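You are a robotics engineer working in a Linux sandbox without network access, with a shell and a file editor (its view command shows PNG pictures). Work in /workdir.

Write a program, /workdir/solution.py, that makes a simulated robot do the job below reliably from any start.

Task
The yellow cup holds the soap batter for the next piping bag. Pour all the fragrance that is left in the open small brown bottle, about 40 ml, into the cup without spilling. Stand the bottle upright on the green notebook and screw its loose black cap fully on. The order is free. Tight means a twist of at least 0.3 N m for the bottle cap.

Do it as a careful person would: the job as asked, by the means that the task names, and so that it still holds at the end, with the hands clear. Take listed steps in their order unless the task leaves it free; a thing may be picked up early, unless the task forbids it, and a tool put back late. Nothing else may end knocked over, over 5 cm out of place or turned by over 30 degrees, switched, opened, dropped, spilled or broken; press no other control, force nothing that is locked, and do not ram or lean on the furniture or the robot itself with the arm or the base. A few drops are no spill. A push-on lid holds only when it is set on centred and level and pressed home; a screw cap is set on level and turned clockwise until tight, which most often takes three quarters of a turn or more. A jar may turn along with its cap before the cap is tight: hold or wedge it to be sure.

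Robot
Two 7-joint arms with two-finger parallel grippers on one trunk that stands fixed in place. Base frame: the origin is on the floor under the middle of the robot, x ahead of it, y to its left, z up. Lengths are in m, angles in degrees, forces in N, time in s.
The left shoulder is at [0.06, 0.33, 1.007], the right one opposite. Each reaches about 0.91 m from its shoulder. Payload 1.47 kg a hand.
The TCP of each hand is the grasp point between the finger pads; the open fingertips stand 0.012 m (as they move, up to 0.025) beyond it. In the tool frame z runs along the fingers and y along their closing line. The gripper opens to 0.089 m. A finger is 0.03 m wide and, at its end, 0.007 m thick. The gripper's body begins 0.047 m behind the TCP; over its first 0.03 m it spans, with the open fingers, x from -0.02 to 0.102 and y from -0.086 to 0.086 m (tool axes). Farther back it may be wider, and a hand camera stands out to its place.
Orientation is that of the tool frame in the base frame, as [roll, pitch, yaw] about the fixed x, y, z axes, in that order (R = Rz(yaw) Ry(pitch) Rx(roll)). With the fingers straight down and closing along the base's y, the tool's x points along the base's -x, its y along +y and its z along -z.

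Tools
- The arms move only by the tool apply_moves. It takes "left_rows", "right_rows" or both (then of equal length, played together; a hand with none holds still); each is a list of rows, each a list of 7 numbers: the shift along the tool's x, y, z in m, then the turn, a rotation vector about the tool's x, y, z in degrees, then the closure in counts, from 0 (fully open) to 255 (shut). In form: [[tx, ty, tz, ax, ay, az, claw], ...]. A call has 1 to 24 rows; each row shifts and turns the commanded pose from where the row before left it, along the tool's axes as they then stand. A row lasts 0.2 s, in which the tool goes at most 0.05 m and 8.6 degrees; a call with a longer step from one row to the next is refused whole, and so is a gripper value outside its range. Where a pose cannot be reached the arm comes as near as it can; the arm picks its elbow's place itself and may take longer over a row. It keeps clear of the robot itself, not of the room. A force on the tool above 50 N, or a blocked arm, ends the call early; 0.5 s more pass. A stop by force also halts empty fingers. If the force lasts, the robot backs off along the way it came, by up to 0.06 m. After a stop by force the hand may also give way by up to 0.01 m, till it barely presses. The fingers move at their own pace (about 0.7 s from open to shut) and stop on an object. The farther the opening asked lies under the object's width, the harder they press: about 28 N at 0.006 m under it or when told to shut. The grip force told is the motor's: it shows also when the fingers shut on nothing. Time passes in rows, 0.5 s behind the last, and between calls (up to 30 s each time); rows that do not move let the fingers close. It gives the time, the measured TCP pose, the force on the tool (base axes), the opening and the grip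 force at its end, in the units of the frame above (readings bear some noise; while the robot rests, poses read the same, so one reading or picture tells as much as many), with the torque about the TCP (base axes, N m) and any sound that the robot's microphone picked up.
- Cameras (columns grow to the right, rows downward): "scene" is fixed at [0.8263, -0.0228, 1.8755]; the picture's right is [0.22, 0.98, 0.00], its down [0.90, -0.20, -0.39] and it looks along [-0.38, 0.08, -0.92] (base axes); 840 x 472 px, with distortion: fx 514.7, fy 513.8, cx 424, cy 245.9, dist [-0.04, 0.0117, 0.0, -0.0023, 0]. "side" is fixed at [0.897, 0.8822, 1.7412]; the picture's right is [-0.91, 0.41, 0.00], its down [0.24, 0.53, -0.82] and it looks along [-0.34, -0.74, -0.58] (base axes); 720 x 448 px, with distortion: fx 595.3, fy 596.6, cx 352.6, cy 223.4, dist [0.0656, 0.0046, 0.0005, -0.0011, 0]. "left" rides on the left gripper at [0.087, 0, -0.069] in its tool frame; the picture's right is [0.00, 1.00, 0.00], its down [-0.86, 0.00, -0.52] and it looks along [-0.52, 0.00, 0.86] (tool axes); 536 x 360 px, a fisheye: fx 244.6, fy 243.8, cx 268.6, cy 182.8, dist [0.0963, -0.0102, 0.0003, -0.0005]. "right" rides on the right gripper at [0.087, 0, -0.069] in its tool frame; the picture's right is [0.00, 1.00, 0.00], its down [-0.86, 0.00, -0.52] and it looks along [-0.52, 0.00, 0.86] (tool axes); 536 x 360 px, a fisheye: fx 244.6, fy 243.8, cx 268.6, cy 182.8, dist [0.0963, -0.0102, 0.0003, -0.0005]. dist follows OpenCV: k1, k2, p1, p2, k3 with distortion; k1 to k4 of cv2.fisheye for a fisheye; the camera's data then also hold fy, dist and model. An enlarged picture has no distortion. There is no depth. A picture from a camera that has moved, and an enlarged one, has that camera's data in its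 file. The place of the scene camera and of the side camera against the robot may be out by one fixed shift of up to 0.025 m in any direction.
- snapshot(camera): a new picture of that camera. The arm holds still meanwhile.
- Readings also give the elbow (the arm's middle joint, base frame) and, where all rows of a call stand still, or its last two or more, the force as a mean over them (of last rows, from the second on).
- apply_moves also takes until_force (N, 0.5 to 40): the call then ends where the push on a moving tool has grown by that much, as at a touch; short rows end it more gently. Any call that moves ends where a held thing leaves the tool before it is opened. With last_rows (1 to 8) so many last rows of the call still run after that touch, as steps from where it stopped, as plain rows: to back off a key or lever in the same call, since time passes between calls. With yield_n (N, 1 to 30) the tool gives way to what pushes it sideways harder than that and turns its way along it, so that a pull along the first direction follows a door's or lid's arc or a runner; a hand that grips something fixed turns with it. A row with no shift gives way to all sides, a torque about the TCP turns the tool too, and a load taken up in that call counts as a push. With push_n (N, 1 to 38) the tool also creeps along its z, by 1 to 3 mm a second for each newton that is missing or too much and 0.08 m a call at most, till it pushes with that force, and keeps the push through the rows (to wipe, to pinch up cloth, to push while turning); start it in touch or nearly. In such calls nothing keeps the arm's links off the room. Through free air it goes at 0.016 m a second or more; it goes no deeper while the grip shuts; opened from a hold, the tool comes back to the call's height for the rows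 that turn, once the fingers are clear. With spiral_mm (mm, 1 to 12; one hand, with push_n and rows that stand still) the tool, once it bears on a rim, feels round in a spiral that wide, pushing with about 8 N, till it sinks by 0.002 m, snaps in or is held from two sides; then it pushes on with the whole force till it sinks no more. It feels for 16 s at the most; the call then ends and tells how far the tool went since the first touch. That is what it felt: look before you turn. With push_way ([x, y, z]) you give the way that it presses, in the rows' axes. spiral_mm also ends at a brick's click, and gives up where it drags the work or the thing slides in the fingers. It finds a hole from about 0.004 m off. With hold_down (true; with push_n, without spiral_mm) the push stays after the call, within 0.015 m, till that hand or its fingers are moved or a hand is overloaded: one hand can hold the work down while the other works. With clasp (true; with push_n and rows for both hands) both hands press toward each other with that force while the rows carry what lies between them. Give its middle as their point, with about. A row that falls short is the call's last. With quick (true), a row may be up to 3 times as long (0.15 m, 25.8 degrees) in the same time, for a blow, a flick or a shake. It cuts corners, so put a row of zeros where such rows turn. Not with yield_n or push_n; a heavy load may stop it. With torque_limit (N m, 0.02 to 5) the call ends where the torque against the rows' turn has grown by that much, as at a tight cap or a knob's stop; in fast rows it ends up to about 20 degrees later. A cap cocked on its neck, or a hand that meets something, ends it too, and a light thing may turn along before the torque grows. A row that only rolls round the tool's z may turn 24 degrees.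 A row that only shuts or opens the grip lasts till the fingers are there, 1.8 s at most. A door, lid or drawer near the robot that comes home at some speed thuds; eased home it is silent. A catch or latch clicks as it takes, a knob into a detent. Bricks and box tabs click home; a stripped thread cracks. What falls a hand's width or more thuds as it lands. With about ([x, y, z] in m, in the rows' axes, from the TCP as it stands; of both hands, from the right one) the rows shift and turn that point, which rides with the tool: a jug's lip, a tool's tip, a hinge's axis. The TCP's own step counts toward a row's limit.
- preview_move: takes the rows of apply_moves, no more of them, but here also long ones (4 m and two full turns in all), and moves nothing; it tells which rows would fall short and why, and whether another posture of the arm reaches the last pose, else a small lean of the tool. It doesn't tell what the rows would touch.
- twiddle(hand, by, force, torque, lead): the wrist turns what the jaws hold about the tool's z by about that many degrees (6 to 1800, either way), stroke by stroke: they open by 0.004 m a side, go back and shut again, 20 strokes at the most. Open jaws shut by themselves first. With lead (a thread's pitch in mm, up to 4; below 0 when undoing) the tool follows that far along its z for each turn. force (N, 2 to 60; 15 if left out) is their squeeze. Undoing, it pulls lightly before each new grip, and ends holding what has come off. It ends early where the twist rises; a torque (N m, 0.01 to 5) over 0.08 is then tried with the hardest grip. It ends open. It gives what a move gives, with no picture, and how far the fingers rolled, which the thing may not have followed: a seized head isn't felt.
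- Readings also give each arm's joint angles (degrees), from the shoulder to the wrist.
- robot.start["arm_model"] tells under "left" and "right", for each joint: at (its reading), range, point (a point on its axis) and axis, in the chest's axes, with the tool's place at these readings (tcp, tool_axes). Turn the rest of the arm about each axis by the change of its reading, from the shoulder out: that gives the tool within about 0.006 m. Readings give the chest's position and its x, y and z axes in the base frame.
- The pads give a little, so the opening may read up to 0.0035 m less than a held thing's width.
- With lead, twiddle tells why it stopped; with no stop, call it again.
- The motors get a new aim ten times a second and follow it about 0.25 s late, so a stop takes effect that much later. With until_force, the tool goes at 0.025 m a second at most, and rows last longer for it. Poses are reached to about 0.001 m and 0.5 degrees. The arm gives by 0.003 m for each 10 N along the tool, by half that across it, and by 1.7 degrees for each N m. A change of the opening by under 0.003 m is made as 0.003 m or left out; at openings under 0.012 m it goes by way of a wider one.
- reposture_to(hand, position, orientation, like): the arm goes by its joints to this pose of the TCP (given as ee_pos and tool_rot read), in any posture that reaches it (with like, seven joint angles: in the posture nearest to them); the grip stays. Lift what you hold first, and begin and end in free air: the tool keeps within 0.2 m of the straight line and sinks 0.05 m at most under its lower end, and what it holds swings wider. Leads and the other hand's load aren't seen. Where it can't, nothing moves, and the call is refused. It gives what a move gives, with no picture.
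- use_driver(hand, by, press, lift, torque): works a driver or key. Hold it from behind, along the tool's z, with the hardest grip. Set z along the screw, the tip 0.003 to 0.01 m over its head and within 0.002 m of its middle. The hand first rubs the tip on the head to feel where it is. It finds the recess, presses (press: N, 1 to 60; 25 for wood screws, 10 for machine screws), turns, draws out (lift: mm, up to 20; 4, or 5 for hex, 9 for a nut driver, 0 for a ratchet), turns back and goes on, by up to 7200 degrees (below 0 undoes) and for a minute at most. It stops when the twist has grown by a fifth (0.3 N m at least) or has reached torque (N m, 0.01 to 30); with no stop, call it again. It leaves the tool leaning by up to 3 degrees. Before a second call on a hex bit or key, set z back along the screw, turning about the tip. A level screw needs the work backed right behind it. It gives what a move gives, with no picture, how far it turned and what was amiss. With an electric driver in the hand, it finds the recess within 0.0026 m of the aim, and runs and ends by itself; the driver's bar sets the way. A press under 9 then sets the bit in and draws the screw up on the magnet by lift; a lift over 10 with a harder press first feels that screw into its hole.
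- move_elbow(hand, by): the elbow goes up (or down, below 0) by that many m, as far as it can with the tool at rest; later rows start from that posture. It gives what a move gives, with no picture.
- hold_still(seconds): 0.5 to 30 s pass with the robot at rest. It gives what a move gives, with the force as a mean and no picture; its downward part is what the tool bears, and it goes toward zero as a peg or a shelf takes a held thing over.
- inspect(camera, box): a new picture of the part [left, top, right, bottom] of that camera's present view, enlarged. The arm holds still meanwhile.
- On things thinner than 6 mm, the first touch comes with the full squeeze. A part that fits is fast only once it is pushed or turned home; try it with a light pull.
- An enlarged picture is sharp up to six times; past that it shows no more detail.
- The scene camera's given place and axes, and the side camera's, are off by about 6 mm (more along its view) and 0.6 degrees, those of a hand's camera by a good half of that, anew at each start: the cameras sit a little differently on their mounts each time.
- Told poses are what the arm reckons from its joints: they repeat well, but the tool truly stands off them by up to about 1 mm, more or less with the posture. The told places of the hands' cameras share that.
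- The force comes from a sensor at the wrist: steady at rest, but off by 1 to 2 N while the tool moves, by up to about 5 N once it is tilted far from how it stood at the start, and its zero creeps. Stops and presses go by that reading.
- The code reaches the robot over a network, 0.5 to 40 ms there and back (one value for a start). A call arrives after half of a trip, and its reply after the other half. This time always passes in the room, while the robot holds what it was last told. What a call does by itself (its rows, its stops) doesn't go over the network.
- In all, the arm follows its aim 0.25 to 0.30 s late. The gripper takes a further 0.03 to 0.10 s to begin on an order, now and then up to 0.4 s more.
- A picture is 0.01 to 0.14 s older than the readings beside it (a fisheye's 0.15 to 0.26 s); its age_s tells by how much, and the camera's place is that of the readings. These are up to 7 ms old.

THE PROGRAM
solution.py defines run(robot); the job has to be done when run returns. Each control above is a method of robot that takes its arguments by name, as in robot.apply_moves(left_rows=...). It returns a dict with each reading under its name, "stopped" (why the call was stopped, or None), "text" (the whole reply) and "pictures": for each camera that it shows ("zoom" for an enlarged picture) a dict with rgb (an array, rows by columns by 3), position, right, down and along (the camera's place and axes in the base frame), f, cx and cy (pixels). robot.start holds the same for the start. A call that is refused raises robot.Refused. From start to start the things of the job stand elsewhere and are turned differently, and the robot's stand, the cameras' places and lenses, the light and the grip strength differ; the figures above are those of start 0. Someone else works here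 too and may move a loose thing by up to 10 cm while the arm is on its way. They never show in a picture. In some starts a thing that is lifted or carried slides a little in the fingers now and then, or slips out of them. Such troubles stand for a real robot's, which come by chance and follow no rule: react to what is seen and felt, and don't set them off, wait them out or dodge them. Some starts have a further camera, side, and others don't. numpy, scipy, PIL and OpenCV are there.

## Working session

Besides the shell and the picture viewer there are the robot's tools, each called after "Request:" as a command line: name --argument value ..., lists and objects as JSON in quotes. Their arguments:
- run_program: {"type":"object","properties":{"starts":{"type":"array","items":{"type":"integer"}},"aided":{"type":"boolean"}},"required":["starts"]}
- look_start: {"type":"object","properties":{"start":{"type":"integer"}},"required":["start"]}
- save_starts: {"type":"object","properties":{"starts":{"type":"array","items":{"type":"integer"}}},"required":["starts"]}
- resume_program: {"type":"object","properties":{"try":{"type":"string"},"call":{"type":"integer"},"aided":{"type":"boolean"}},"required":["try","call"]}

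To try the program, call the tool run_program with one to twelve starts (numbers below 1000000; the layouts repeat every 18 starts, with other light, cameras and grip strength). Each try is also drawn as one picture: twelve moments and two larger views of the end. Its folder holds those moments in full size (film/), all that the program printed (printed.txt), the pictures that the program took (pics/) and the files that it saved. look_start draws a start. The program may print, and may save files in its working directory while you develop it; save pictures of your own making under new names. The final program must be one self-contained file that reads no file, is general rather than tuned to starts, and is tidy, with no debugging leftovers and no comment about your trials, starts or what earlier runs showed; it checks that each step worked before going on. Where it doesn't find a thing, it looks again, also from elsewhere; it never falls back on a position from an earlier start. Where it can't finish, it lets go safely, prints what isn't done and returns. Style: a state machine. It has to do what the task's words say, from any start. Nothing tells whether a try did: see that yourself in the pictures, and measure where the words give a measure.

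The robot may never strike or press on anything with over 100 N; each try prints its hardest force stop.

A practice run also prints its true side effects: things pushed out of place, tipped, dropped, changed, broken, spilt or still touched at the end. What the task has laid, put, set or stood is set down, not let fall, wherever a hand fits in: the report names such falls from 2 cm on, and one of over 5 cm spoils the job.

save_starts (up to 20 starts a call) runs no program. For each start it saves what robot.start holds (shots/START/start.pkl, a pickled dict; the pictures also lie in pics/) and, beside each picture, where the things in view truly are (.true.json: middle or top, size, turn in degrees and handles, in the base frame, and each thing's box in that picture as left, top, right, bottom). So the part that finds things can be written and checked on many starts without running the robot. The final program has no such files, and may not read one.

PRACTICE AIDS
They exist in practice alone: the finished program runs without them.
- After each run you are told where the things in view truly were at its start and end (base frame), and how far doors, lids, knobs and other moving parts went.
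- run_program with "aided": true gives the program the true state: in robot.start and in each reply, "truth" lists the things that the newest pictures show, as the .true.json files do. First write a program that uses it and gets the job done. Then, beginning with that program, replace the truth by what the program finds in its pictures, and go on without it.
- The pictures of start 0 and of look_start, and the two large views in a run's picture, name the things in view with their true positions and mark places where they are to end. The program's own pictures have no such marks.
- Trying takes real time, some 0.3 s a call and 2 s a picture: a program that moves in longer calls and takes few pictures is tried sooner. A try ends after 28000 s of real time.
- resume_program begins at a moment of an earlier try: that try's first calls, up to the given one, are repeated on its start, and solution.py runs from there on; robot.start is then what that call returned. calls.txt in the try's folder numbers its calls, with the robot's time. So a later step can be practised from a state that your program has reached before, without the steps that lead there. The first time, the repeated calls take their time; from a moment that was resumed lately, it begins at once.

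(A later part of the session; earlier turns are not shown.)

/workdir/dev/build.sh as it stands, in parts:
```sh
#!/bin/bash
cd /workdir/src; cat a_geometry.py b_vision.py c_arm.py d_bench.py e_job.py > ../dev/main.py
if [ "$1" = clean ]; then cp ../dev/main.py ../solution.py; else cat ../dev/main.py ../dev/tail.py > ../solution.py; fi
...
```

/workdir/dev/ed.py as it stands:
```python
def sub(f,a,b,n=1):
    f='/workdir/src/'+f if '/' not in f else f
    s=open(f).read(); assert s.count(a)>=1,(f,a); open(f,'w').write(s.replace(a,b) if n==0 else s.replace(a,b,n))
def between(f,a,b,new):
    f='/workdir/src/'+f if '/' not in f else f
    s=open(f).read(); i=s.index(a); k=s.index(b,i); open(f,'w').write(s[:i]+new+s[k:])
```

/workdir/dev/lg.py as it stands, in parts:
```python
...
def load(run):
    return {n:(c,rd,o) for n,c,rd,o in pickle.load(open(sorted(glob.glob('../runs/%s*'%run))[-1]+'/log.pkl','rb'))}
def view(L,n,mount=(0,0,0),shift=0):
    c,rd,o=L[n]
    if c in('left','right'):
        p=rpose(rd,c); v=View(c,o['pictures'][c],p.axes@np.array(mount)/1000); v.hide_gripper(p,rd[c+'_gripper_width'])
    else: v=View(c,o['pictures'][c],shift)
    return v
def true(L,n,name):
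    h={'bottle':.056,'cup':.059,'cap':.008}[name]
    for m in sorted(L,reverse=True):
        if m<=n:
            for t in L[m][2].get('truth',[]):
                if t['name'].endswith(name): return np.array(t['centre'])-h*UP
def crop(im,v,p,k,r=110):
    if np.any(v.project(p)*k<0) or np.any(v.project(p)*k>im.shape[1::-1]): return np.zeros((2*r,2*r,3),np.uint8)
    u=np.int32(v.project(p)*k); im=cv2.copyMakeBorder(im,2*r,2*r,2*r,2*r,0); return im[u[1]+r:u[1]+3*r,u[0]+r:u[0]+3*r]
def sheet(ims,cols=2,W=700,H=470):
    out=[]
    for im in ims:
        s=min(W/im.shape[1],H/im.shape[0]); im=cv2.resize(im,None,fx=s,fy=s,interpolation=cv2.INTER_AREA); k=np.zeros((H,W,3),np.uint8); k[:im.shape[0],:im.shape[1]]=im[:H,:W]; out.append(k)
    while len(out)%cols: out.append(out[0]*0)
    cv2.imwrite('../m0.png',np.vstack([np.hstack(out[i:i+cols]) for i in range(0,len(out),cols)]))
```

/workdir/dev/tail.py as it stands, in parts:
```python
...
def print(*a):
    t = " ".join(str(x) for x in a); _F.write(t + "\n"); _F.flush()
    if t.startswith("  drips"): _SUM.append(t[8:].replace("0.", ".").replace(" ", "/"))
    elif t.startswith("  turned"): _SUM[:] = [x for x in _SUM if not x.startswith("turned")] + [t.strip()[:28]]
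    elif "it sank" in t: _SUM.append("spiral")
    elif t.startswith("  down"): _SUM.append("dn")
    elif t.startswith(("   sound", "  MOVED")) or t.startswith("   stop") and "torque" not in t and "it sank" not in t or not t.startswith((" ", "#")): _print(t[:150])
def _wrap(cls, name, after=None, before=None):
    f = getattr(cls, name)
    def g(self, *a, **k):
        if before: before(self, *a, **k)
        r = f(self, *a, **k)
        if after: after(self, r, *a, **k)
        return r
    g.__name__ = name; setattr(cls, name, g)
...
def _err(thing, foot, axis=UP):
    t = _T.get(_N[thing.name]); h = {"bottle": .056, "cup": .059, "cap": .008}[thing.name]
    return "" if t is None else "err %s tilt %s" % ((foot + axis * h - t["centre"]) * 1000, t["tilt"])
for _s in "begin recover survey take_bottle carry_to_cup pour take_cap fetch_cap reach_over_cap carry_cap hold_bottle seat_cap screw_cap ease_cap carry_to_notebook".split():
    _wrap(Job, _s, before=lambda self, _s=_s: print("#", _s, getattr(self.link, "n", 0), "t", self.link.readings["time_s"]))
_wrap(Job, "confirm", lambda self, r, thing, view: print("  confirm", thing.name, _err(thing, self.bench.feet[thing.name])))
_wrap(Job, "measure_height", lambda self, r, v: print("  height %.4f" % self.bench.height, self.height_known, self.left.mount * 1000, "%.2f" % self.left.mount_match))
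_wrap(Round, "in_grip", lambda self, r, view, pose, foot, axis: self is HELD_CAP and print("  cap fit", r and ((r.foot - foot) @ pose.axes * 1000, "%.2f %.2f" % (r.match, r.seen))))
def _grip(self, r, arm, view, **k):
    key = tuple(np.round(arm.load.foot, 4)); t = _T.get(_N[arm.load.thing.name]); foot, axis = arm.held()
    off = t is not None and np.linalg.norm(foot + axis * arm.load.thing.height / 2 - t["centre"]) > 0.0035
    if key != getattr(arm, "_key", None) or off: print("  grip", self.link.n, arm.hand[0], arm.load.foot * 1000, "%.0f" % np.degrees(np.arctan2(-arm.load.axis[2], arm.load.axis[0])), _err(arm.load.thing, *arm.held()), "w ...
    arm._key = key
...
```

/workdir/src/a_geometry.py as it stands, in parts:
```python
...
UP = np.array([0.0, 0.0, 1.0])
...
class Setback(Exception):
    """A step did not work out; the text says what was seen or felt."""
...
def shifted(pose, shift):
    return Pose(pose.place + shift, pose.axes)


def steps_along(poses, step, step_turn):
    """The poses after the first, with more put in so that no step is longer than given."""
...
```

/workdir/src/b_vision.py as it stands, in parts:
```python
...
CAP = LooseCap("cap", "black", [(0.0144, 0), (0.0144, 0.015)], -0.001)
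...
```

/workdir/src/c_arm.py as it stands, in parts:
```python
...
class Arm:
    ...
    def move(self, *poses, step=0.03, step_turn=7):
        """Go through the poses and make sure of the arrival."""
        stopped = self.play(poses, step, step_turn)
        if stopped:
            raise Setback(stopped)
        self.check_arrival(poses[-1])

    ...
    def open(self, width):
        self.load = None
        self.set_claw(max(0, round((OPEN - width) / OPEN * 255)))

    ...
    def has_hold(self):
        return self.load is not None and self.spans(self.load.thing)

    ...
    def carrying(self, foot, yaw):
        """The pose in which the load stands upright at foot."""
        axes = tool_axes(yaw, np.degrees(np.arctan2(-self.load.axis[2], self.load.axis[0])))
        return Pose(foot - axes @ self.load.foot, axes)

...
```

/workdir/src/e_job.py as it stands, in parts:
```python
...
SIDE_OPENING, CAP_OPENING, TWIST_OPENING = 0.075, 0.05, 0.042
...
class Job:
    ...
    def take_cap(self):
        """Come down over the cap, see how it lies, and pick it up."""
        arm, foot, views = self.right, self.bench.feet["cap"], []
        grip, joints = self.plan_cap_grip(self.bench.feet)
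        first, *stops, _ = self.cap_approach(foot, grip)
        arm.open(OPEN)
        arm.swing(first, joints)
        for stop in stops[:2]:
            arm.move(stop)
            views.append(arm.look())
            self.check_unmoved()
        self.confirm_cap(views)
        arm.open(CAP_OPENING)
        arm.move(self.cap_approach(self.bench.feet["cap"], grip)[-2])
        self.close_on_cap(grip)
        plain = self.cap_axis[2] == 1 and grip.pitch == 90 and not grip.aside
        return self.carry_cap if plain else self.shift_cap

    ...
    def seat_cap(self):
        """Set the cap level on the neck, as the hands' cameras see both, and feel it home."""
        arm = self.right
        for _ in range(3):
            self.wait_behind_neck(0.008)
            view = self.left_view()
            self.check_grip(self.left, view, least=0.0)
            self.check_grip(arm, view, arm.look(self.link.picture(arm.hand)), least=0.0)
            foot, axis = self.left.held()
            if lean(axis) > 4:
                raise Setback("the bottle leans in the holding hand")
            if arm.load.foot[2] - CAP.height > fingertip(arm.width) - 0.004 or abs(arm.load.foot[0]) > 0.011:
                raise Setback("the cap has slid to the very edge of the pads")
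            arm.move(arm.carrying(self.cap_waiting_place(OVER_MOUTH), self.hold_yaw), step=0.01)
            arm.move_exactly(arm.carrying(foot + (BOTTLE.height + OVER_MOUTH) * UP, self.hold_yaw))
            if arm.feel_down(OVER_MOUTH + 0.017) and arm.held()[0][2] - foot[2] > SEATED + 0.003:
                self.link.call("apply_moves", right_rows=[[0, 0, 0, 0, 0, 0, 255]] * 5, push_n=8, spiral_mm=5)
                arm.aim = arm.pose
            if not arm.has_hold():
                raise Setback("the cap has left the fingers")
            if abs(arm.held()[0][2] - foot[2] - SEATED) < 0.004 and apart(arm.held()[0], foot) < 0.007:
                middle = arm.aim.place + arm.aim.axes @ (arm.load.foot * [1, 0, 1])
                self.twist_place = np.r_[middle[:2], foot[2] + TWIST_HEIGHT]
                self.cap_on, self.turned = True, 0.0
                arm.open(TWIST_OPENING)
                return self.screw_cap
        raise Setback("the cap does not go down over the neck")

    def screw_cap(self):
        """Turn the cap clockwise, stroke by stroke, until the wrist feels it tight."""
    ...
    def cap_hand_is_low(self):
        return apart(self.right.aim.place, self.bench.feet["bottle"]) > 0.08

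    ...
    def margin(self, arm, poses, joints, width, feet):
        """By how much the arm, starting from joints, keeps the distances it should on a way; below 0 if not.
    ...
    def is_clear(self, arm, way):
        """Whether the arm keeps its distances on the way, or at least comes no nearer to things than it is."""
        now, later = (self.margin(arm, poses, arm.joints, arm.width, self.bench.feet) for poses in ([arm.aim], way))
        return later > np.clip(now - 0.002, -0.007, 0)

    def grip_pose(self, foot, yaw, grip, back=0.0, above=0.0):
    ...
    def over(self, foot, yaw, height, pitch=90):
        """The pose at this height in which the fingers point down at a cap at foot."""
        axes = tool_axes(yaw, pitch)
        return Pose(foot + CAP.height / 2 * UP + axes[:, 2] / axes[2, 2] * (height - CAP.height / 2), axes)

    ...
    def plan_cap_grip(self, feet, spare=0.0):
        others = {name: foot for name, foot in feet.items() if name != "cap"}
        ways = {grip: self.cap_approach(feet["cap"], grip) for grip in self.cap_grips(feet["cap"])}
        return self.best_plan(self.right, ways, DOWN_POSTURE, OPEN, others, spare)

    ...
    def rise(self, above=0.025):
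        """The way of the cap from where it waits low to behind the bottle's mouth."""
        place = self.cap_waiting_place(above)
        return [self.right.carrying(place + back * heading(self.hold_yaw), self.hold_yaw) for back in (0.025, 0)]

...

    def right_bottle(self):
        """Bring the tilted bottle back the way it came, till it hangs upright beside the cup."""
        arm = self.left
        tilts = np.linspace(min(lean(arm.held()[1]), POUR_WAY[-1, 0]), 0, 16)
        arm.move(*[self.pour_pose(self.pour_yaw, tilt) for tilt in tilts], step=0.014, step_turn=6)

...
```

```bash
cd /workdir/dev && python - <<'E'
from ed import *
sub('e_job.py','''        grip, joints = self.plan_cap_grip(self.bench.feet)
        first,''','''        plan = self.plan_cap_grip(self.bench.feet)
        if plan is None:
            raise Setback("the right hand has no clear way to the cap")
        grip, joints = plan
        first,''')
sub('e_job.py','''        now, later = (self.margin(arm, poses, arm.joints, arm.width, self.bench.feet) for poses in ([arm.aim], way))
''','''        now, later = (self.margin(arm, poses, arm.joints, arm.width, self.bench.feet)
                      for poses in ([arm.aim], steps_along([arm.aim, *way], 0.03, 10)))
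''')
between('e_job.py','''        if not arm.has_hold():
            arm.open(max(arm.width, TWIST_OPENING))''','''    def right_bottle''','''        if not arm.has_hold():
            arm.open(max(arm.width, TWIST_OPENING))
        if arm.load and self.cap_hand_is_low():
            way = self.rise(above)
        else:
            pose = arm.carrying(waiting, self.hold_yaw) if arm.load else self.over(waiting, self.hold_yaw, 0.015)
            raised = shifted(arm.aim, max(pose.place[2] - arm.aim.place[2], 0) * UP)
            way = [raised, pose, shifted(pose, (above - 0.025) * UP)]
        arm.move(*way, step=0.012)

''')
s=open('tail.py').read()
s=s.replace('take_cap fetch_cap','take_cap shift_cap renew_cap_grip')
s=s.replace('def _grip(self, r, arm, view, **k):','def _grip(self, r, arm, *view, **k):')
s=s.replace('_wrap(Job, "measure_height"','_wrap(Job, "confirm_cap", lambda self, r, v: print("  confirm cap", _err(CAP, self.bench.feet["cap"]), self.cap_axis*10))\n_wrap(Job, "find_cap", lambda self, r, v: print("  find cap", v.camera, "cap" in self.bench.feet and _err(CAP, self.bench.feet["cap"]), self.cap_on))\n_wrap(Job, "measure_height"')
open('tail.py','w').write(s)
E
cd /workdir && dev/build.sh && cat dev/caps.py | head -40; cat dev/t4.py; ls runs | tail -20
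```

```text
1698 ../dev/main.py
from lg import *
R=[]
for f in sorted(glob.glob('../runs/03[89]*/caps.pkl')+glob.glob('../runs/04*/caps.pkl')):
    for i,r in enumerate(pickle.load(open(f,'rb'))):
        if r.get('truth'): r['id']=f[8:11]+'_'+f[17:20]+'.%d'%i; R.append(r)
def gam(rgb): return np.clip(255*(np.asarray(rgb)[:,:,::-1]/255.)**0.6,0,255).astype(np.uint8)
def hview(s):
    p=Pose(*s['pose']); v=View('right',s['pic'],p.axes@s['mount']); v.hide_gripper(p,s['width']); return v
from caps import *
import time
rows=[]; ranks=[]
for r in R:
    b=Bench(); b.notebook=Notebook(*r['notebook']); b.feet=dict(r['feet']); t=r['truth']; c=np.array(t['centre']); s='%s %3d'%(r['id'],t['tilt']); flag=False
    for cam in ('scene','side'):
        if cam not in r: continue
        v=View(cam,r[cam]['pic'],r['shifts'][cam]); 
        if cam=='scene': b.chart([v])
        sp=[p for p in CAP.spots(v,.9) if p[0]>b.edge-.01 and not BOTTLE.covers(v,b.feet['bottle'],p,.914,-.004)]; d=[apart(p,c) for p in sp]; k=int(np.argmin(d)); ranks.append((k,len(sp)))
        pic=dict(r[cam+'_zoom']['pic']); 
        pic['rgb']=cv2.resize(np.asarray(pic['rgb']),None,fx=2/3,fy=2/3,interpolation=cv2.INTER_AREA); pic['f']*=2/3; pic['cx']=(pic['cx']+.5)*2/3-.5; pic['cy']=(pic['cy']+.5)*2/3-.5
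        z=View(cam,pic,r['shifts'][cam],v.white)
        f=CAP.lying([z],sp[k],b.ground,UP) if d[k]<0.04 else None
        s+=' |%d/%d '%(k,len(sp))+('m%.2f'%f.match if f else 'None d%.0f'%(d[k]*1000)); flag|=f is None or f.match<.8
    CAP.ratio=CAP.abs=9; t0=time.time(); f=CAP.lying([hview(h) for h in r['hand'][:2]],c+[.006,-.004,0],b.ground,UP)
    s+=' |'+('%3.0f %4.0f m%.2f r%.2f a%.2f e%.1f'%(lean(f.axis),bearing(f.axis),f.match,CAP.ratio,CAP.abs,apart(f.foot,c)*1000) if f else 'None'); flag|=f is None or abs(lean(f.axis)-t['tilt'])>8 or f.match<.85 or .6<CAP.ratio<1.4
    if f: rows.append((t['tilt'],CAP.ratio,CAP.abs,f.match))
    if flag: print(s)
rows=np.array(rows); np.set_printoptions(precision=2)
for t in (0,90,180): q=rows[rows[:,0]==t]; print(t,q.min(0)[1:],q.max(0)[1:])
print(np.bincount([k for k,n in ranks]),max(n for k,n in ranks),time.time()-t0)
037_start131
037_start132
037_start133
038_start124
039_start125
039_start126
039_start127
039_start128
039_start129
039_start130
039_start131
039_start132
040_start133
040_start134
040_start135
040_start136
040_start137
040_start138
040_start139
040_start140
```

Request:
run_program --starts '[0,1,2]' --aided true

```text
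start 0: the program ran to its end; ended at 361 s after 282 calls; force stops 0; side effects: none; picture: runs/041_start0/film.png
truly, at the start (base frame, m): fragrance bottle middle [0.763, 0.027, 0.956], turned -143.0 degrees; plastic cup middle [0.662, 0.186, 0.959], turned 84.0 degrees; notebook middle [0.615, -0.152, 0.906], turned -7.0 degrees; bottle cap middle [0.55, 0.05, 0.908], turned -90.0 degrees
truly, at the end (base frame, m): fragrance bottle middle [0.617, -0.153, 0.969], turned -179.0 degrees; plastic cup middle [0.662, 0.186, 0.959], turned 84.0 degrees; notebook middle [0.615, -0.152, 0.906], turned -7.0 degrees; silicone spatula middle [0.588, -0.58, 0.904], turned -6.0 degrees; teaspoon middle [0.63, -0.47, 0.907], turned -15.0 degrees
truly, parts that move: tare key slides from 0 (shut) to 2 (open) mm: -0 at the start, -0 to -0 on the way, -0 at the end; yellow clip bar turns from 0 (shut) to 60 (open) degrees: 52 at the start, 52 to 52 on the way, 52 at the end; yellow clip hook turns from 0 (shut) to 20 (open) degrees: -0 at the start, -0 to -0 on the way, -0 at the end
screw_cap: the right hand fell short of its pose
The cap is tight at 0.42 N m, after 355 degrees.
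The job is done.
cpu 12 dn dn dn dn

start 1: the program ran to its end; ended at 293 s after 238 calls; force stops 0; side effects: none; picture: runs/041_start1/film.png
truly, at the start (base frame, m): fragrance bottle middle [0.587, 0.013, 0.956], turned 63.0 degrees; plastic cup middle [0.602, 0.108, 0.959], turned -22.0 degrees; notebook middle [0.498, -0.361, 0.906], turned -28.0 degrees; bottle cap middle [0.5, -0.05, 0.908], turned -90.0 degrees
truly, at the end (base frame, m): fragrance bottle middle [0.499, -0.366, 0.969], turned 6.0 degrees; plastic cup middle [0.602, 0.108, 0.959], turned -22.0 degrees; notebook middle [0.498, -0.361, 0.906], turned -28.0 degrees; bottle cap middle [0.499, -0.366, 1.02], turned -80.0 degrees; teaspoon middle [0.58, -0.57, 0.907], turned -15.0 degrees; silicone spatula middle [0.537, -0.68, 0.904], turned -6.0 degrees
truly, parts that move: yellow clip bar turns from 0 (shut) to 60 (open) degrees: 52 at the start, 52 to 52 on the way, 52 at the end; tare key slides from 0 (shut) to 2 (open) mm: -0 at the start, -0 to -0 on the way, -0 at the end; yellow clip hook turns from 0 (shut) to 20 (open) degrees: -0 at the start, -0 to -0 on the way, -0 at the end; top right unit drawer slides from 0 (shut) to 475 (open) mm: 0 at the start, 0 to 0 on the way, 0 at the end
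The cap is tight at 0.44 N m, after 351 degrees.
The job is done.
cpu 10 dn spiral dn

start 2: the program ran to its end; ended at 309 s after 253 calls; force stops 0; side effects: none; picture: runs/041_start2/film.png
truly, at the start (base frame, m): fragrance bottle middle [0.633, 0.053, 0.956], turned 16.0 degrees; plastic cup middle [0.637, 0.31, 0.959], turned -178.0 degrees; notebook middle [0.582, -0.232, 0.906], turned -5.0 degrees; bottle cap middle [0.5, 0.05, 0.908], turned -90.0 degrees
truly, at the end (base frame, m): fragrance bottle middle [0.588, -0.242, 0.969], turned -13.0 degrees; plastic cup middle [0.637, 0.31, 0.959], turned -178.0 degrees; notebook middle [0.582, -0.232, 0.906], turned -4.0 degrees; silicone spatula middle [0.538, -0.58, 0.904], turned -6.0 degrees; teaspoon middle [0.58, -0.47, 0.907], turned -15.0 degrees; bottle cap middle [0.588, -0.242, 1.02], turned -80.0 degrees
truly, parts that move: tare key slides from 0 (shut) to 2 (open) mm: -0 at the start, -0 to -0 on the way, -0 at the end; yellow clip bar turns from 0 (shut) to 60 (open) degrees: 52 at the start, 52 to 52 on the way, 52 at the end; yellow clip hook turns from 0 (shut) to 20 (open) degrees: -0 at the start, -0 to -0 on the way, -0 at the end
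The cap is tight at 0.42 N m, after 352 degrees.
The job is done.
cpu 11 dn dn dn spiral dn
```

```bash
cd /workdir/runs && cat 041_start0/trace.txt; grep -n "" 041_start0/calls.txt | sed -n 150,215p | cut -c1-200
```

```text
# begin 0 t 0.0
# recover 0 t 0.0
# survey 4 t 14.1
  find cap scene err [-3.0 -0.6  0.0] tilt 0 False
# take_bottle 8 t 16.4
  confirm bottle err [-0.2 -0.1  0.0] tilt 0
  confirm bottle err [-0.6 -0.5  0.0] tilt 0
  confirm bottle err [-1.6 -0.6  0.0] tilt 0
  height 0.8983 True [-3.2 -1.9  0.7] 0.84
  confirm bottle err [-1.8 -0.7 -1.7] tilt 0
# carry_to_cup 30 t 36.5
  grip 33 l [-57.3  -0.2  28.4] 20 err [-1.8 -0.7 -0.6] tilt 0 w 0.0475
  feel True z 0.9629 foot 0.8994
  down {'cup': [663, 187, 898], 'cap': [547, 49, 898], 'bottle': [690, 40, 898]}
  confirm bottle err [-1.2 -0.6 -1.7] tilt 0
# carry_to_cup 41 t 47.7
  grip 44 l [-44.9   0.0  23.8] 20 err [-1.1 -0.7 -1.7] tilt 0 w 0.0475
# pour 53 t 58.1
  confirm cup err [-2.0 -0.7 -1.7] tilt 0
  grip 64 l [-46.6   1.8  27.2] 20 err [-2.8  3.5 -2.3] tilt 76 w 0.0475
  grip 67 l [-46.6   1.8  27.2] 20 err [-2.9  3.2 -1.9] tilt 92 w 0.0475
  grip 70 l [-45.2   1.2  23.3] 20 err [-2.7 -0.3 -0.3] tilt 106 w 0.0475
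# carry_to_notebook 85 t 100.4
  grip 88 l [-45.2   1.2  23.3] 20 err [-0.9 -1.8 -2.7] tilt 0 w 0.0472
  grip 92 l [-45.2   1.2  23.3] 20 err [-0.8 -1.7 -2.5] tilt 0 w 0.0472
  grip 96 l [-45.2   1.2  23.3] 20 err [-1.6 -0.7 -2.6] tilt 0 w 0.0472
  grip 104 l [-45.2   1.2  23.3] 20 err [-1.8 -0.7 -2.4] tilt 0 w 0.0472
  feel True z 0.9613 foot 0.9109
  down {'cup': [660, 185, 898], 'cap': [547, 49, 898], 'bottle': [616, -154, 911]}
# recover 108 t 122.4
# survey 113 t 129.7
  find cap scene err [-3.5 -0.5 -1.7] tilt 0 False
# take_cap 117 t 131.9
  confirm cap err [-4.5 -0.8 -1.7] tilt 0 [ 0.0  0.0 10.0]
  feel True z 0.9228 
# carry_cap 137 t 152.4
# hold_bottle 139 t 159.1
  confirm bottle err [-0.8 -0.5 -1.7] tilt 0
  confirm bottle err [-1.5 -0.5 -1.7] tilt 0
  confirm bottle err [-2.5  0.2 -1.7] tilt 0
# renew_cap_grip 156 t 177.0
  cap fit (array([ 0.0,  1.3, -0.4]), '0.65 0.62')
  grip 158 r [ 1.0  0.0 25.7] 90 err [-3.4 -0.1 -0.0] tilt 0 w 0.0284
# seat_cap 158 t 178.0
  grip 161 l [-44.9   1.0  18.6] 15 err [-3.0 -0.4 -1.2] tilt 0 w 0.0475
  cap fit None
  grip 162 r [ 1.0  0.0 25.7] 90 err [-3.4  0.9 -0.3] tilt 0 w 0.0284
  feel True z 1.0507 foot 1.0250
# screw_cap 169 t 210.1
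screw_cap: the right hand fell short of its pose
# recover 170 t 211.7
  feel True z 0.9598 foot 0.9116
  down {'bottle': [614, -153, 911], 'cup': [659, 186, 898]}
# survey 183 t 231.5
  find cap scene False True
# reach_over_cap 191 t 234.6
# hold_bottle 195 t 243.2
  confirm bottle err [ 4.0 -1.4 -1.7] tilt 0
  confirm bottle err [ 1.0 -0.2 -1.7] tilt 0
  confirm bottle err [-0.6  0.2 -1.7] tilt 0
# screw_cap 214 t 261.9
  turn 70 [-1.0 -0.1 -0.3] [-11.0 -12.0   2.0]
  turn 140 [ 0.0 -1.1 -0.5] [-15.0 -22.0   2.0]
  turn 210 [-1.1 -0.3 -0.4] [-10.0 -16.0   2.0]
  turn 280 [-0.9 -0.1 -0.5] [-19.0 -13.0   3.0]
   stop 251 stopped in row 17 (right hand): the torque grew by the amount asked; the commanded pose is
  turn 341 [-0.9  0.4 -0.6] [-15.0 -12.0 -14.0]
  turn 346 [ 0.4  0.1 -0.6] [-14.0 -20.0  22.0]
  turn 351 [ 0.1 -0.1 -0.6] [-14.0 -13.0  33.0]
  turn 353 [ 1.4 -0.8 -1.0] [-20.0 -16.0  38.0]
  turn 355 [ 0.0  0.0 -0.7] [-15.0 -16.0  40.0]
The cap is tight at 0.42 N m, after 355 degrees.
# recover 266 t 337.4
  feel True z 0.9601 foot 0.9115
  down {'bottle': [617, -153, 911], 'cup': [659, 186, 898]}
# survey 279 t 359.5
The job is done.
cpu 12 dn dn dn dn
150:150 170.9 s snapshot
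151:151 172.4 s apply_moves
152:152 173.4 s hold_still
153:153 173.4 s snapshot
154:154 174.3 s apply_moves
155:155 175.3 s hold_still
156:156 177.0 s apply_moves
157:157 178.0 s hold_still
158:158 178.1 s snapshot
159:159 181.5 s apply_moves
160:160 182.5 s hold_still
161:161 182.6 s snapshot
162:162 182.8 s snapshot
163:163 184.1 s apply_moves
164:164 185.4 s apply_moves
165:165 186.4 s hold_still
166:166 187.3 s apply_moves
167:167 190.3 s apply_moves
168:168 208.2 s apply_moves
169:169 210.1 s apply_moves
170:170 211.7 s apply_moves
171:171 212.5 s apply_moves
172:172 214.8 s apply_moves
173:173 215.6 s apply_moves
174:174 216.7 s apply_moves
175:175 217.6 s apply_moves
176:176 218.4 s apply_moves
177:177 223.0 s apply_moves
178:178 224.8 s reposture_to
179:179 225.8 s apply_moves
180:180 226.5 s apply_moves
181:181 228.1 s apply_moves
182:182 230.3 s reposture_to
183:183 231.5 s apply_moves
184:184 231.5 s snapshot
185:185 231.9 s inspect
186:186 232.2 s inspect
187:187 232.5 s inspect
188:188 232.7 s inspect
189:189 233.0 s inspect
190:190 233.8 s apply_moves
191:191 234.6 s apply_moves
192:192 237.5 s reposture_to
193:193 239.4 s apply_moves
194:194 240.2 s apply_moves
195:195 243.2 s apply_moves
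196:196 243.9 s apply_moves
197:197 245.9 s reposture_to
198:198 248.9 s apply_moves
199:199 249.9 s hold_still
200:200 249.9 s snapshot
201:201 250.0 s snapshot
202:202 251.1 s apply_moves
203:203 252.6 s apply_moves
204:204 253.6 s hold_still
205:205 253.6 s snapshot
206:206 253.8 s snapshot
207:207 255.2 s apply_moves
208:208 256.2 s hold_still
209:209 256.2 s snapshot
210:210 257.1 s apply_moves
211:211 258.1 s hold_still
212:212 258.8 s apply_moves
213:213 260.5 s apply_moves
214:214 261.9 s apply_moves
215:215 263.6 s apply_moves
```

```bash
cd /workdir/runs && sed -n '/take_cap/,$p' 041_start1/trace.txt;  sed -n '/take_cap/,$p' 041_start2/trace.txt
```

```text
# take_cap 118 t 128.7
  confirm cap err [ 2.0 -1.1 -0.5] tilt 0 [ 0.0  0.0 10.0]
  feel True z 0.9226 
# carry_cap 138 t 148.4
# hold_bottle 140 t 156.7
  confirm bottle err [ 1.0 -0.0 -0.5] tilt 0
  confirm bottle err [ 0.6 -0.2 -0.5] tilt 0
  confirm bottle err [-0.2  0.4 -0.5] tilt 0
# renew_cap_grip 157 t 173.5
  cap fit (array([ 0.3, -0.8, -1.1]), '0.77 0.64')
  grip 159 r [ 0.4  0.0 26.7] 90 err [ 2.3 -2.1 -0.2] tilt 0 w 0.0288
# seat_cap 159 t 174.5
  grip 162 l [-44.6  -0.8  19.1] 15 err [0.3 1.2 0.8] tilt 0 w 0.0454
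  cap fit None
  feel True z 1.0517 foot 1.0250
   stop 169 stopped in row 5 (right hand): it sank and bears again, or is held from two sides; the com
# screw_cap 170 t 195.5
  turn 70 [-1.1 -0.6  0.3] [-5.0 -1.0  3.0]
  turn 140 [-1.0 -0.7  0.1] [-3.0 -3.0  2.0]
  turn 210 [-1.8 -0.1  0.1] [-4.0 -4.0  3.0]
  turn 280 [-1.5 -1.3 -1.2] [-13.0  -1.0   2.0]
   stop 207 stopped in row 16 (right hand): the torque grew by the amount asked; the commanded pose is
  turn 336 [0.0 0.7 0.2] [ -4.0  -5.0 -15.0]
  turn 341 [-0.6  0.0  0.3] [-10.0  -7.0  26.0]
  turn 346 [-0.9 -1.0  0.2] [-7.0 -3.0 34.0]
  turn 350 [-1.6 -1.6  0.4] [-12.0   0.0  43.0]
  turn 351 [-1.3 -0.8  0.0] [-8.0 -9.0 45.0]
The cap is tight at 0.44 N m, after 351 degrees.
# recover 222 t 271.0
  feel True z 0.9618 foot 0.9138
  down {'bottle': [500, -365, 913], 'cup': [603, 107, 900]}
# survey 235 t 291.3
The job is done.
cpu 10 dn spiral dn
# take_cap 124 t 138.3
  confirm cap err [ 3.8 -1.0  0.0] tilt 0 [ 0.0  0.0 10.0]
  feel True z 0.9224 
# carry_cap 144 t 158.6
# hold_bottle 146 t 165.5
  confirm bottle err [-4.6 -0.0  0.0] tilt 0
  confirm bottle err [-3.2 -0.3  0.0] tilt 0
  height 0.8979 True [-0.9 -1.1 -4.4] 0.87
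  confirm bottle err [-2.0 -0.1 -2.1] tilt 0
# renew_cap_grip 163 t 182.2
  cap fit (array([ 1.9, -0.4, -3.7]), '0.64 0.60')
  grip 165 r [ 1.0 -0.4 22.3] 90 err [ 5.1 -2.3  2.9] tilt 0 w 0.0287
  feel True z 0.9254 foot 0.9031
  down {'bottle': [587, -241, 911], 'cup': [640, 313, 898], 'cap': [708, -250, 898]}
  feel True z 0.9226 
# seat_cap 175 t 195.5
  grip 178 l [-43.4  -1.0  18.9] 15 err [-1.9  0.3  0.0] tilt 0 w 0.0467
  cap fit (array([-2.4, -0.4,  1.6]), '0.69 0.61')
  grip 179 r [-4.0 -0.4 27.1] 90 err [ 1.5 -0.5 -1.0] tilt 0 w 0.0287
  feel True z 1.0504 foot 1.0233
   stop 184 stopped in row 5 (right hand): it sank and bears again, or is held from two sides; the com
# screw_cap 185 t 212.1
  turn 70 [ 0.0 -0.2  0.1] [-2.0  3.0  0.0]
  turn 140 [-0.5  0.0  0.1] [-3.0 -5.0  0.0]
  turn 210 [-0.4 -0.4  0.1] [-1.0 -5.0  1.0]
  turn 280 [ 0.1 -0.7  0.1] [-3.0  0.0  1.0]
   stop 222 stopped in row 17 (right hand): the torque grew by the amount asked; the commanded pose is
  turn 337 [-0.7  0.1  0.1] [  2.0  -2.0 -19.0]
  turn 342 [ 0.9 -0.8  0.1] [ 1.0  0.0 22.0]
  turn 347 [ 1.5 -1.8  0.1] [-2.0 -6.0 32.0]
  turn 350 [ 1.1 -1.4  0.0] [ 1.0 -6.0 38.0]
  turn 352 [ 0.3 -1.0  0.2] [-1.0 -5.0 42.0]
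The cap is tight at 0.42 N m, after 352 degrees.
# recover 237 t 286.7
  feel True z 0.9598 foot 0.9129
  down {'bottle': [586, -242, 911], 'cup': [640, 313, 898]}
# survey 250 t 306.8
The job is done.
cpu 11 dn dn dn spiral dn
```

```bash
cd /workdir/dev && cat > s1.py <<'E'
from lg import *
ims=[]
for run,(nl,nr),mount in (('041_start0',(161,162),0),('041_start1',(162,163),0),('041_start2',(178,179),0)):
    L=load(run)
    for n in (nl,nr):
        v=view(L,n); c=true(L,n,'cap')
        im=np.clip(255*(v.rgb[:,:,::-1]/255.)**0.6,0,255).astype(np.uint8); k=4
        im=cv2.resize(im,None,fx=k,fy=k,interpolation=cv2.INTER_CUBIC)
        ims.append(crop(im,v,c+.008*UP,k,r=260))
sheet(ims,cols=2,W=520,H=520)
E
python s1.py; python - <<'E'
import sys; sys.path.insert(0,'/workdir/dev')
import os; os.chdir('/workdir/dev')
from lg import *
L=load('041_start0')
for n in (161,162,184):
    c,rd,o=L[n]; print(n,c,{k:rd[k] for k in rd if 'ee_pos' in k or 'tool_rot' in k or 'joint' in k})
E
```

```text
161 left {'left_ee_pos': [0.608, -0.1509, 0.96], 'left_tool_rot': [-179.8, -75.1, -13.6], 'left_joint angles': [32.0, 31.8, 19.6, 99.6, -123.0, 45.3, 131.0], 'right_ee_pos': [0.6487, -0.1609, 1.0554], 'right_tool_rot': [180.0, 0.3, -13.4], 'right_joint angles': [20.3, 30.5, -7.0, 61.0, 3.7, 88.9, 27.5]}
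162 right {'left_ee_pos': [0.608, -0.1509, 0.96], 'left_tool_rot': [-179.8, -75.1, -13.6], 'left_joint angles': [32.0, 31.8, 19.6, 99.6, -123.0, 45.3, 131.0], 'right_ee_pos': [0.6487, -0.1609, 1.0554], 'right_tool_rot': [180.0, 0.3, -13.4], 'right_joint angles': [20.3, 30.5, -7.0, 61.0, 3.7, 88.9, 27.5]}
184 scene {'left_ee_pos': [0.3597, 0.5, 1.1984], 'left_tool_rot': [-179.9, -59.9, 59.8], 'left_joint angles': [12.9, -57.2, -7.6, 143.7, -63.6, 73.1, 75.8], 'right_ee_pos': [0.3598, -0.5002, 1.1982], 'right_tool_rot': [-179.8, -60.1, -60.2], 'right_joint angles': [12.8, -57.2, -7.4, 143.7, -63.6, 73.1, 76.1], "right joints allow a turn about the tool's z of": [190.0, -260.0]}
```

View /workdir/m0.png

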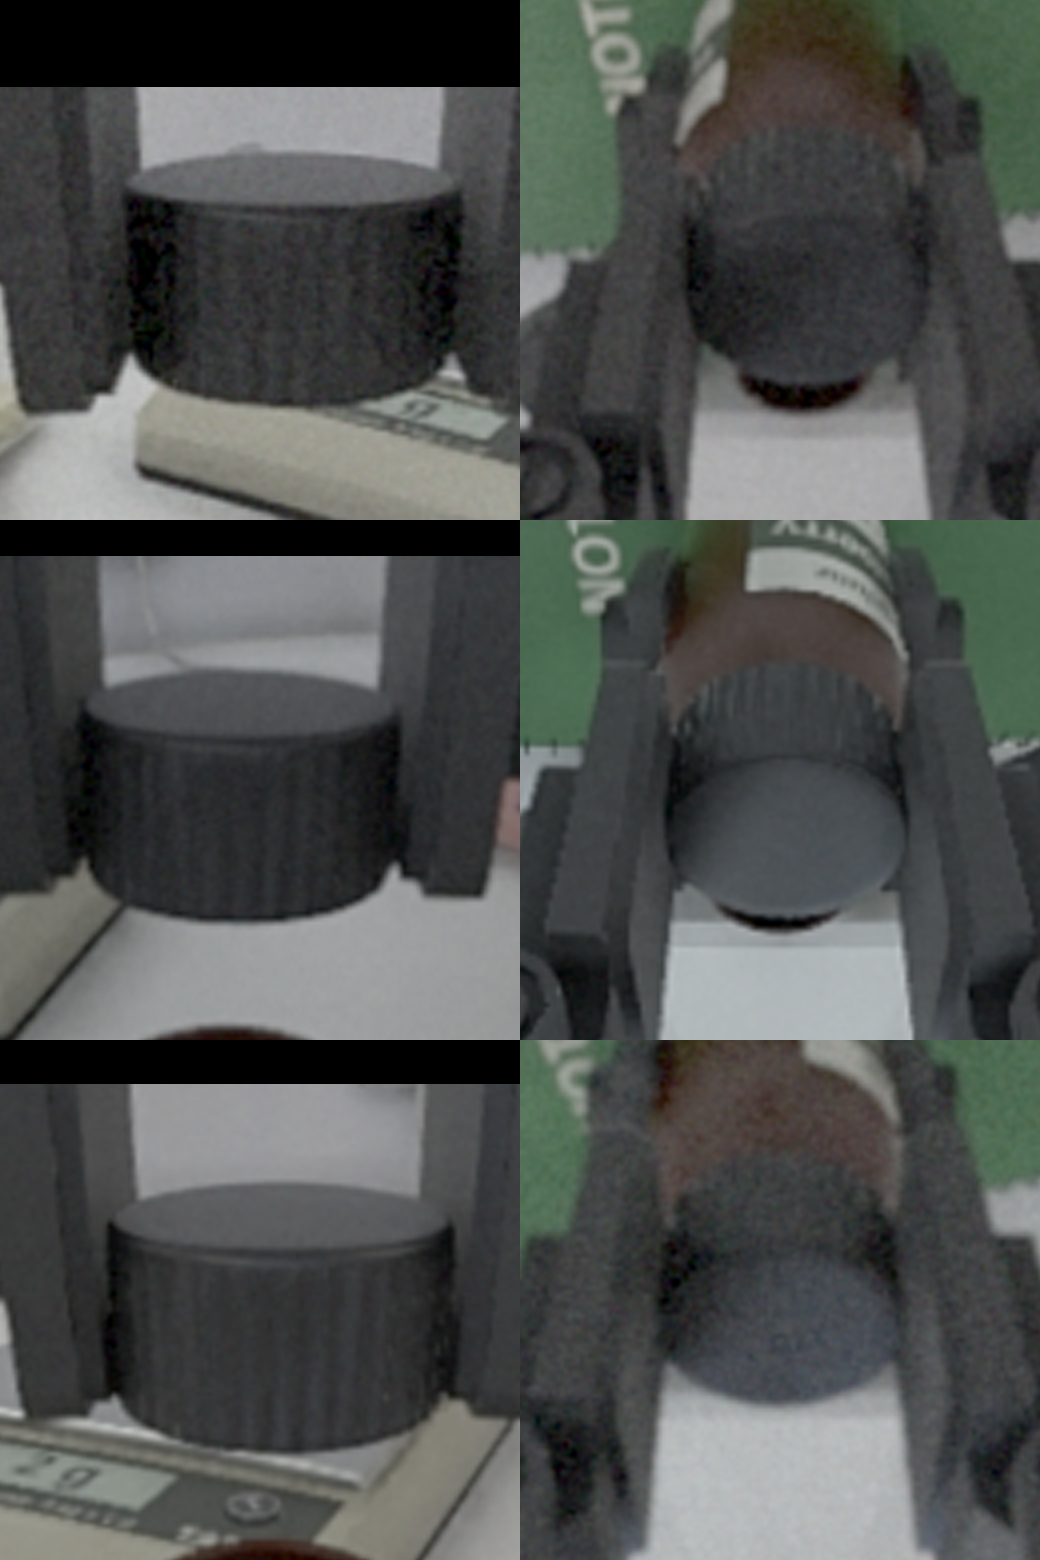

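```bash
cd /workdir && cat > solution.py <<'E'
def run(robot):
    print(robot.start["text"][:1500])
    print([ (t["name"],t["centre"],t["tilt"]) for t in robot.start.get("truth",[])])
E
for d in runs/02[5-9]*; do echo -n "$d $(grep -c 'it sank' $d/trace.txt 2>/dev/null); "; done; echo; for d in runs/030*; do awk 'NR>1{if($2-p>8 && $4=="apply_moves")printf "%s:%.0f ", $1,$2-p} {p=$2} END{print ""}' $d/calls.txt; done
```

```text
runs/025_start10 0; runs/025_start11 0; runs/025_start12 0; runs/025_start6 0; runs/025_start8 0; runs/025_start9 0; runs/026_start0 0; runs/026_start13 0; runs/026_start14 0; runs/026_start15 0; runs/026_start16 0; runs/026_start17 0; runs/027_start5 0; runs/028_start100 0; runs/028_start101 0; runs/028_start102 0; runs/028_start103 0; runs/028_start104 0; runs/028_start105 0; runs/028_start106 0; runs/028_start107 0; runs/028_start108 0; runs/028_start109 0; runs/028_start110 0; runs/028_start111 0; runs/029_start100 0; runs/029_start101 0; runs/029_start102 0; runs/029_start104 0; runs/029_start106 0; runs/029_start107 0; runs/029_start108 0; runs/029_start109 0; runs/029_start110 0; runs/029_start111 0; 


158:16 








171:9 
```

Request:
resume_program --try "041_start0" --call 168 --aided true

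```text
start 0: the program crashed; ended at 208 s after 0 calls; force stops 0; side effects: fragrance is still touched; fragrance/cap is still touched; picture: runs/042_start0/film.png
truly, at the start (base frame, m): fragrance bottle middle [0.763, 0.027, 0.956], turned -143.0 degrees; plastic cup middle [0.662, 0.186, 0.959], turned 84.0 degrees; notebook middle [0.615, -0.152, 0.906], turned -7.0 degrees; bottle cap middle [0.55, 0.05, 0.908], turned -90.0 degrees
truly, at the end (base frame, m): fragrance bottle middle [0.619, -0.155, 0.969], turned -179.0 degrees; plastic cup middle [0.662, 0.186, 0.959], turned 84.0 degrees; notebook middle [0.615, -0.152, 0.906], turned -7.0 degrees; bottle cap middle [0.618, -0.155, 1.023], turned -89.0 degrees; star nozzle middle [0.819, -0.11, 0.909], turned -163.0 degrees; tare key middle [0.812, -0.299, 0.935], slid to -0.0 (shut 0.0, open 0.002); teaspoon middle [0.63, -0.47, 0.907], turned -15.0 degrees; digital scale middle [0.911, -0.313, 0.921], turned -135.0 degrees; clear piping bag middle [0.974, -0.11, 0.908]; yellow clip bar middle [0.967, 0.048, 0.905], turned to 52.0 degrees (shut 0.0, open 60.0); bag clip middle [0.987, 0.031, 0.906], turned 25.0 degrees; silicone spatula middle [0.588, -0.58, 0.904], turned -6.0 degrees
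truly, parts that move: tare key slides from 0 (shut) to 2 (open) mm: -0 at the start, -0 to -0 on the way, -0 at the end; yellow clip bar turns from 0 (shut) to 60 (open) degrees: 52 at the start, 52 to 52 on the way, 52 at the end; yellow clip hook turns from 0 (shut) to 20 (open) degrees: -0 at the start, -0 to -0 on the way, -0 at the end
time_s: 208.2
left_ee_pos: [0.6094, -0.1521, 0.96]
left_tool_rot: [-178.3, -75.0, -15.2]
left_contact_force: [4.8, -5.4, 0.5]
left_mean force: [0.67, -0.34, 0.37]
left_moment: [0.25, 0.04, -0.03]
left_gripper_width: 0.0475
left_grip_force: 27.7
left_joint angles: [32.1, 32.2, 19.5, 99.1, -122.8, 45.2, 130.2]
left_elbow: [0.2192, 0.2099, 1.229]
right_ee_pos: [0.6142, -0.155, 1.0411]
right_tool_rot: [-179.2, -0.6, -12.3]
right_contact_force: [-2.9, 6.4, 6.9]
right_mean force: [-1.84, 0.6, 6.94]
right_moment: [0.1, 0.0, 0.03]
right_gripper_width: 0.0284
right_grip_force: 28.1
right_joint angles: [21.8, 20.4, -5.7, 78.7, 2.4, 80.1, 28.3]
right_elbow: [0.202, -0.2791, 1.2632]
right joints allow a turn about the tool's z of: [150.0, -210.0]
the right tool went since the first touch: [0.0009, -0.002, 0.0]
chest position: [-0.0003, -0.0, 1.0069]
chest axes: [[1.0, 0.0, 0.0001], [0.0, 1.0, 0.0], [-0.0001, 0.0, 1.0]]
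Traceback (most recent call last):
  File "solution.py", line 3, in run
    print([ (t["name"],t["centre"],t["tilt"]) for t in robot.start.get("truth",[])])
                                   ~^^^^^^^^
KeyError: 'tilt'
```

Request:
resume_program --try "041_start0" --call 170 --aided true

```text
start 0: the program crashed; ended at 212 s after 0 calls; force stops 0; side effects: fragrance is still touched; fragrance/cap is still touched; picture: runs/043_start0/film.png
truly, at the start (base frame, m): fragrance bottle middle [0.763, 0.027, 0.956], turned -143.0 degrees; plastic cup middle [0.662, 0.186, 0.959], turned 84.0 degrees; notebook middle [0.615, -0.152, 0.906], turned -7.0 degrees; bottle cap middle [0.55, 0.05, 0.908], turned -90.0 degrees
truly, at the end (base frame, m): fragrance bottle middle [0.617, -0.154, 0.969], turned -179.0 degrees; plastic cup middle [0.662, 0.186, 0.959], turned 84.0 degrees; notebook middle [0.615, -0.152, 0.906], turned -7.0 degrees; bottle cap middle [0.617, -0.154, 1.023], turned -88.0 degrees; star nozzle middle [0.819, -0.11, 0.909], turned -163.0 degrees; tare key middle [0.812, -0.299, 0.935], slid to -0.0 (shut 0.0, open 0.002); teaspoon middle [0.63, -0.47, 0.907], turned -15.0 degrees; digital scale middle [0.911, -0.313, 0.921], turned -135.0 degrees; clear piping bag middle [0.974, -0.11, 0.908]; yellow clip bar middle [0.967, 0.048, 0.905], turned to 52.0 degrees (shut 0.0, open 60.0); bag clip middle [0.987, 0.031, 0.906], turned 25.0 degrees; silicone spatula middle [0.588, -0.58, 0.904], turned -6.0 degrees
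truly, parts that move: tare key slides from 0 (shut) to 2 (open) mm: -0 at the start, -0 to -0 on the way, -0 at the end; yellow clip bar turns from 0 (shut) to 60 (open) degrees: 52 at the start, 52 to 52 on the way, 52 at the end
time_s: 211.7
left_ee_pos: [0.6079, -0.1508, 0.9599]
left_tool_rot: [-179.6, -75.0, -13.8]
left_contact_force: [-0.7, -0.4, 0.4]
left_moment: [0.03, 0.04, -0.01]
left_gripper_width: 0.0475
left_grip_force: 27.8
left_joint angles: [32.0, 31.8, 19.6, 99.6, -122.9, 45.3, 130.8]
left_elbow: [0.2171, 0.2111, 1.23]
right_ee_pos: [0.617, -0.161, 1.0314]
right_tool_rot: [179.7, 0.4, 21.2]
right_contact_force: [-0.3, 1.2, -0.7]
right_moment: [-0.05, -0.06, -0.01]
right_gripper_width: 0.0416
right_grip_force: 0.9
right_joint angles: [18.2, 21.6, -1.5, 78.1, 0.2, 80.6, -4.4]
right_elbow: [0.209, -0.2821, 1.26]
right joints allow a turn about the tool's z of: [190.0, -180.0]
chest position: [-0.0001, 0.0001, 1.0069]
chest axes: [[1.0, 0.0, -0.0001], [0.0, 1.0, 0.0], [0.0001, 0.0, 1.0]]
Traceback (most recent call last):
  File "solution.py", line 3, in run
    print([ (t["name"],t["centre"],t["tilt"]) for t in robot.start.get("truth",[])])
                                   ~^^^^^^^^
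KeyError: 'tilt'
```

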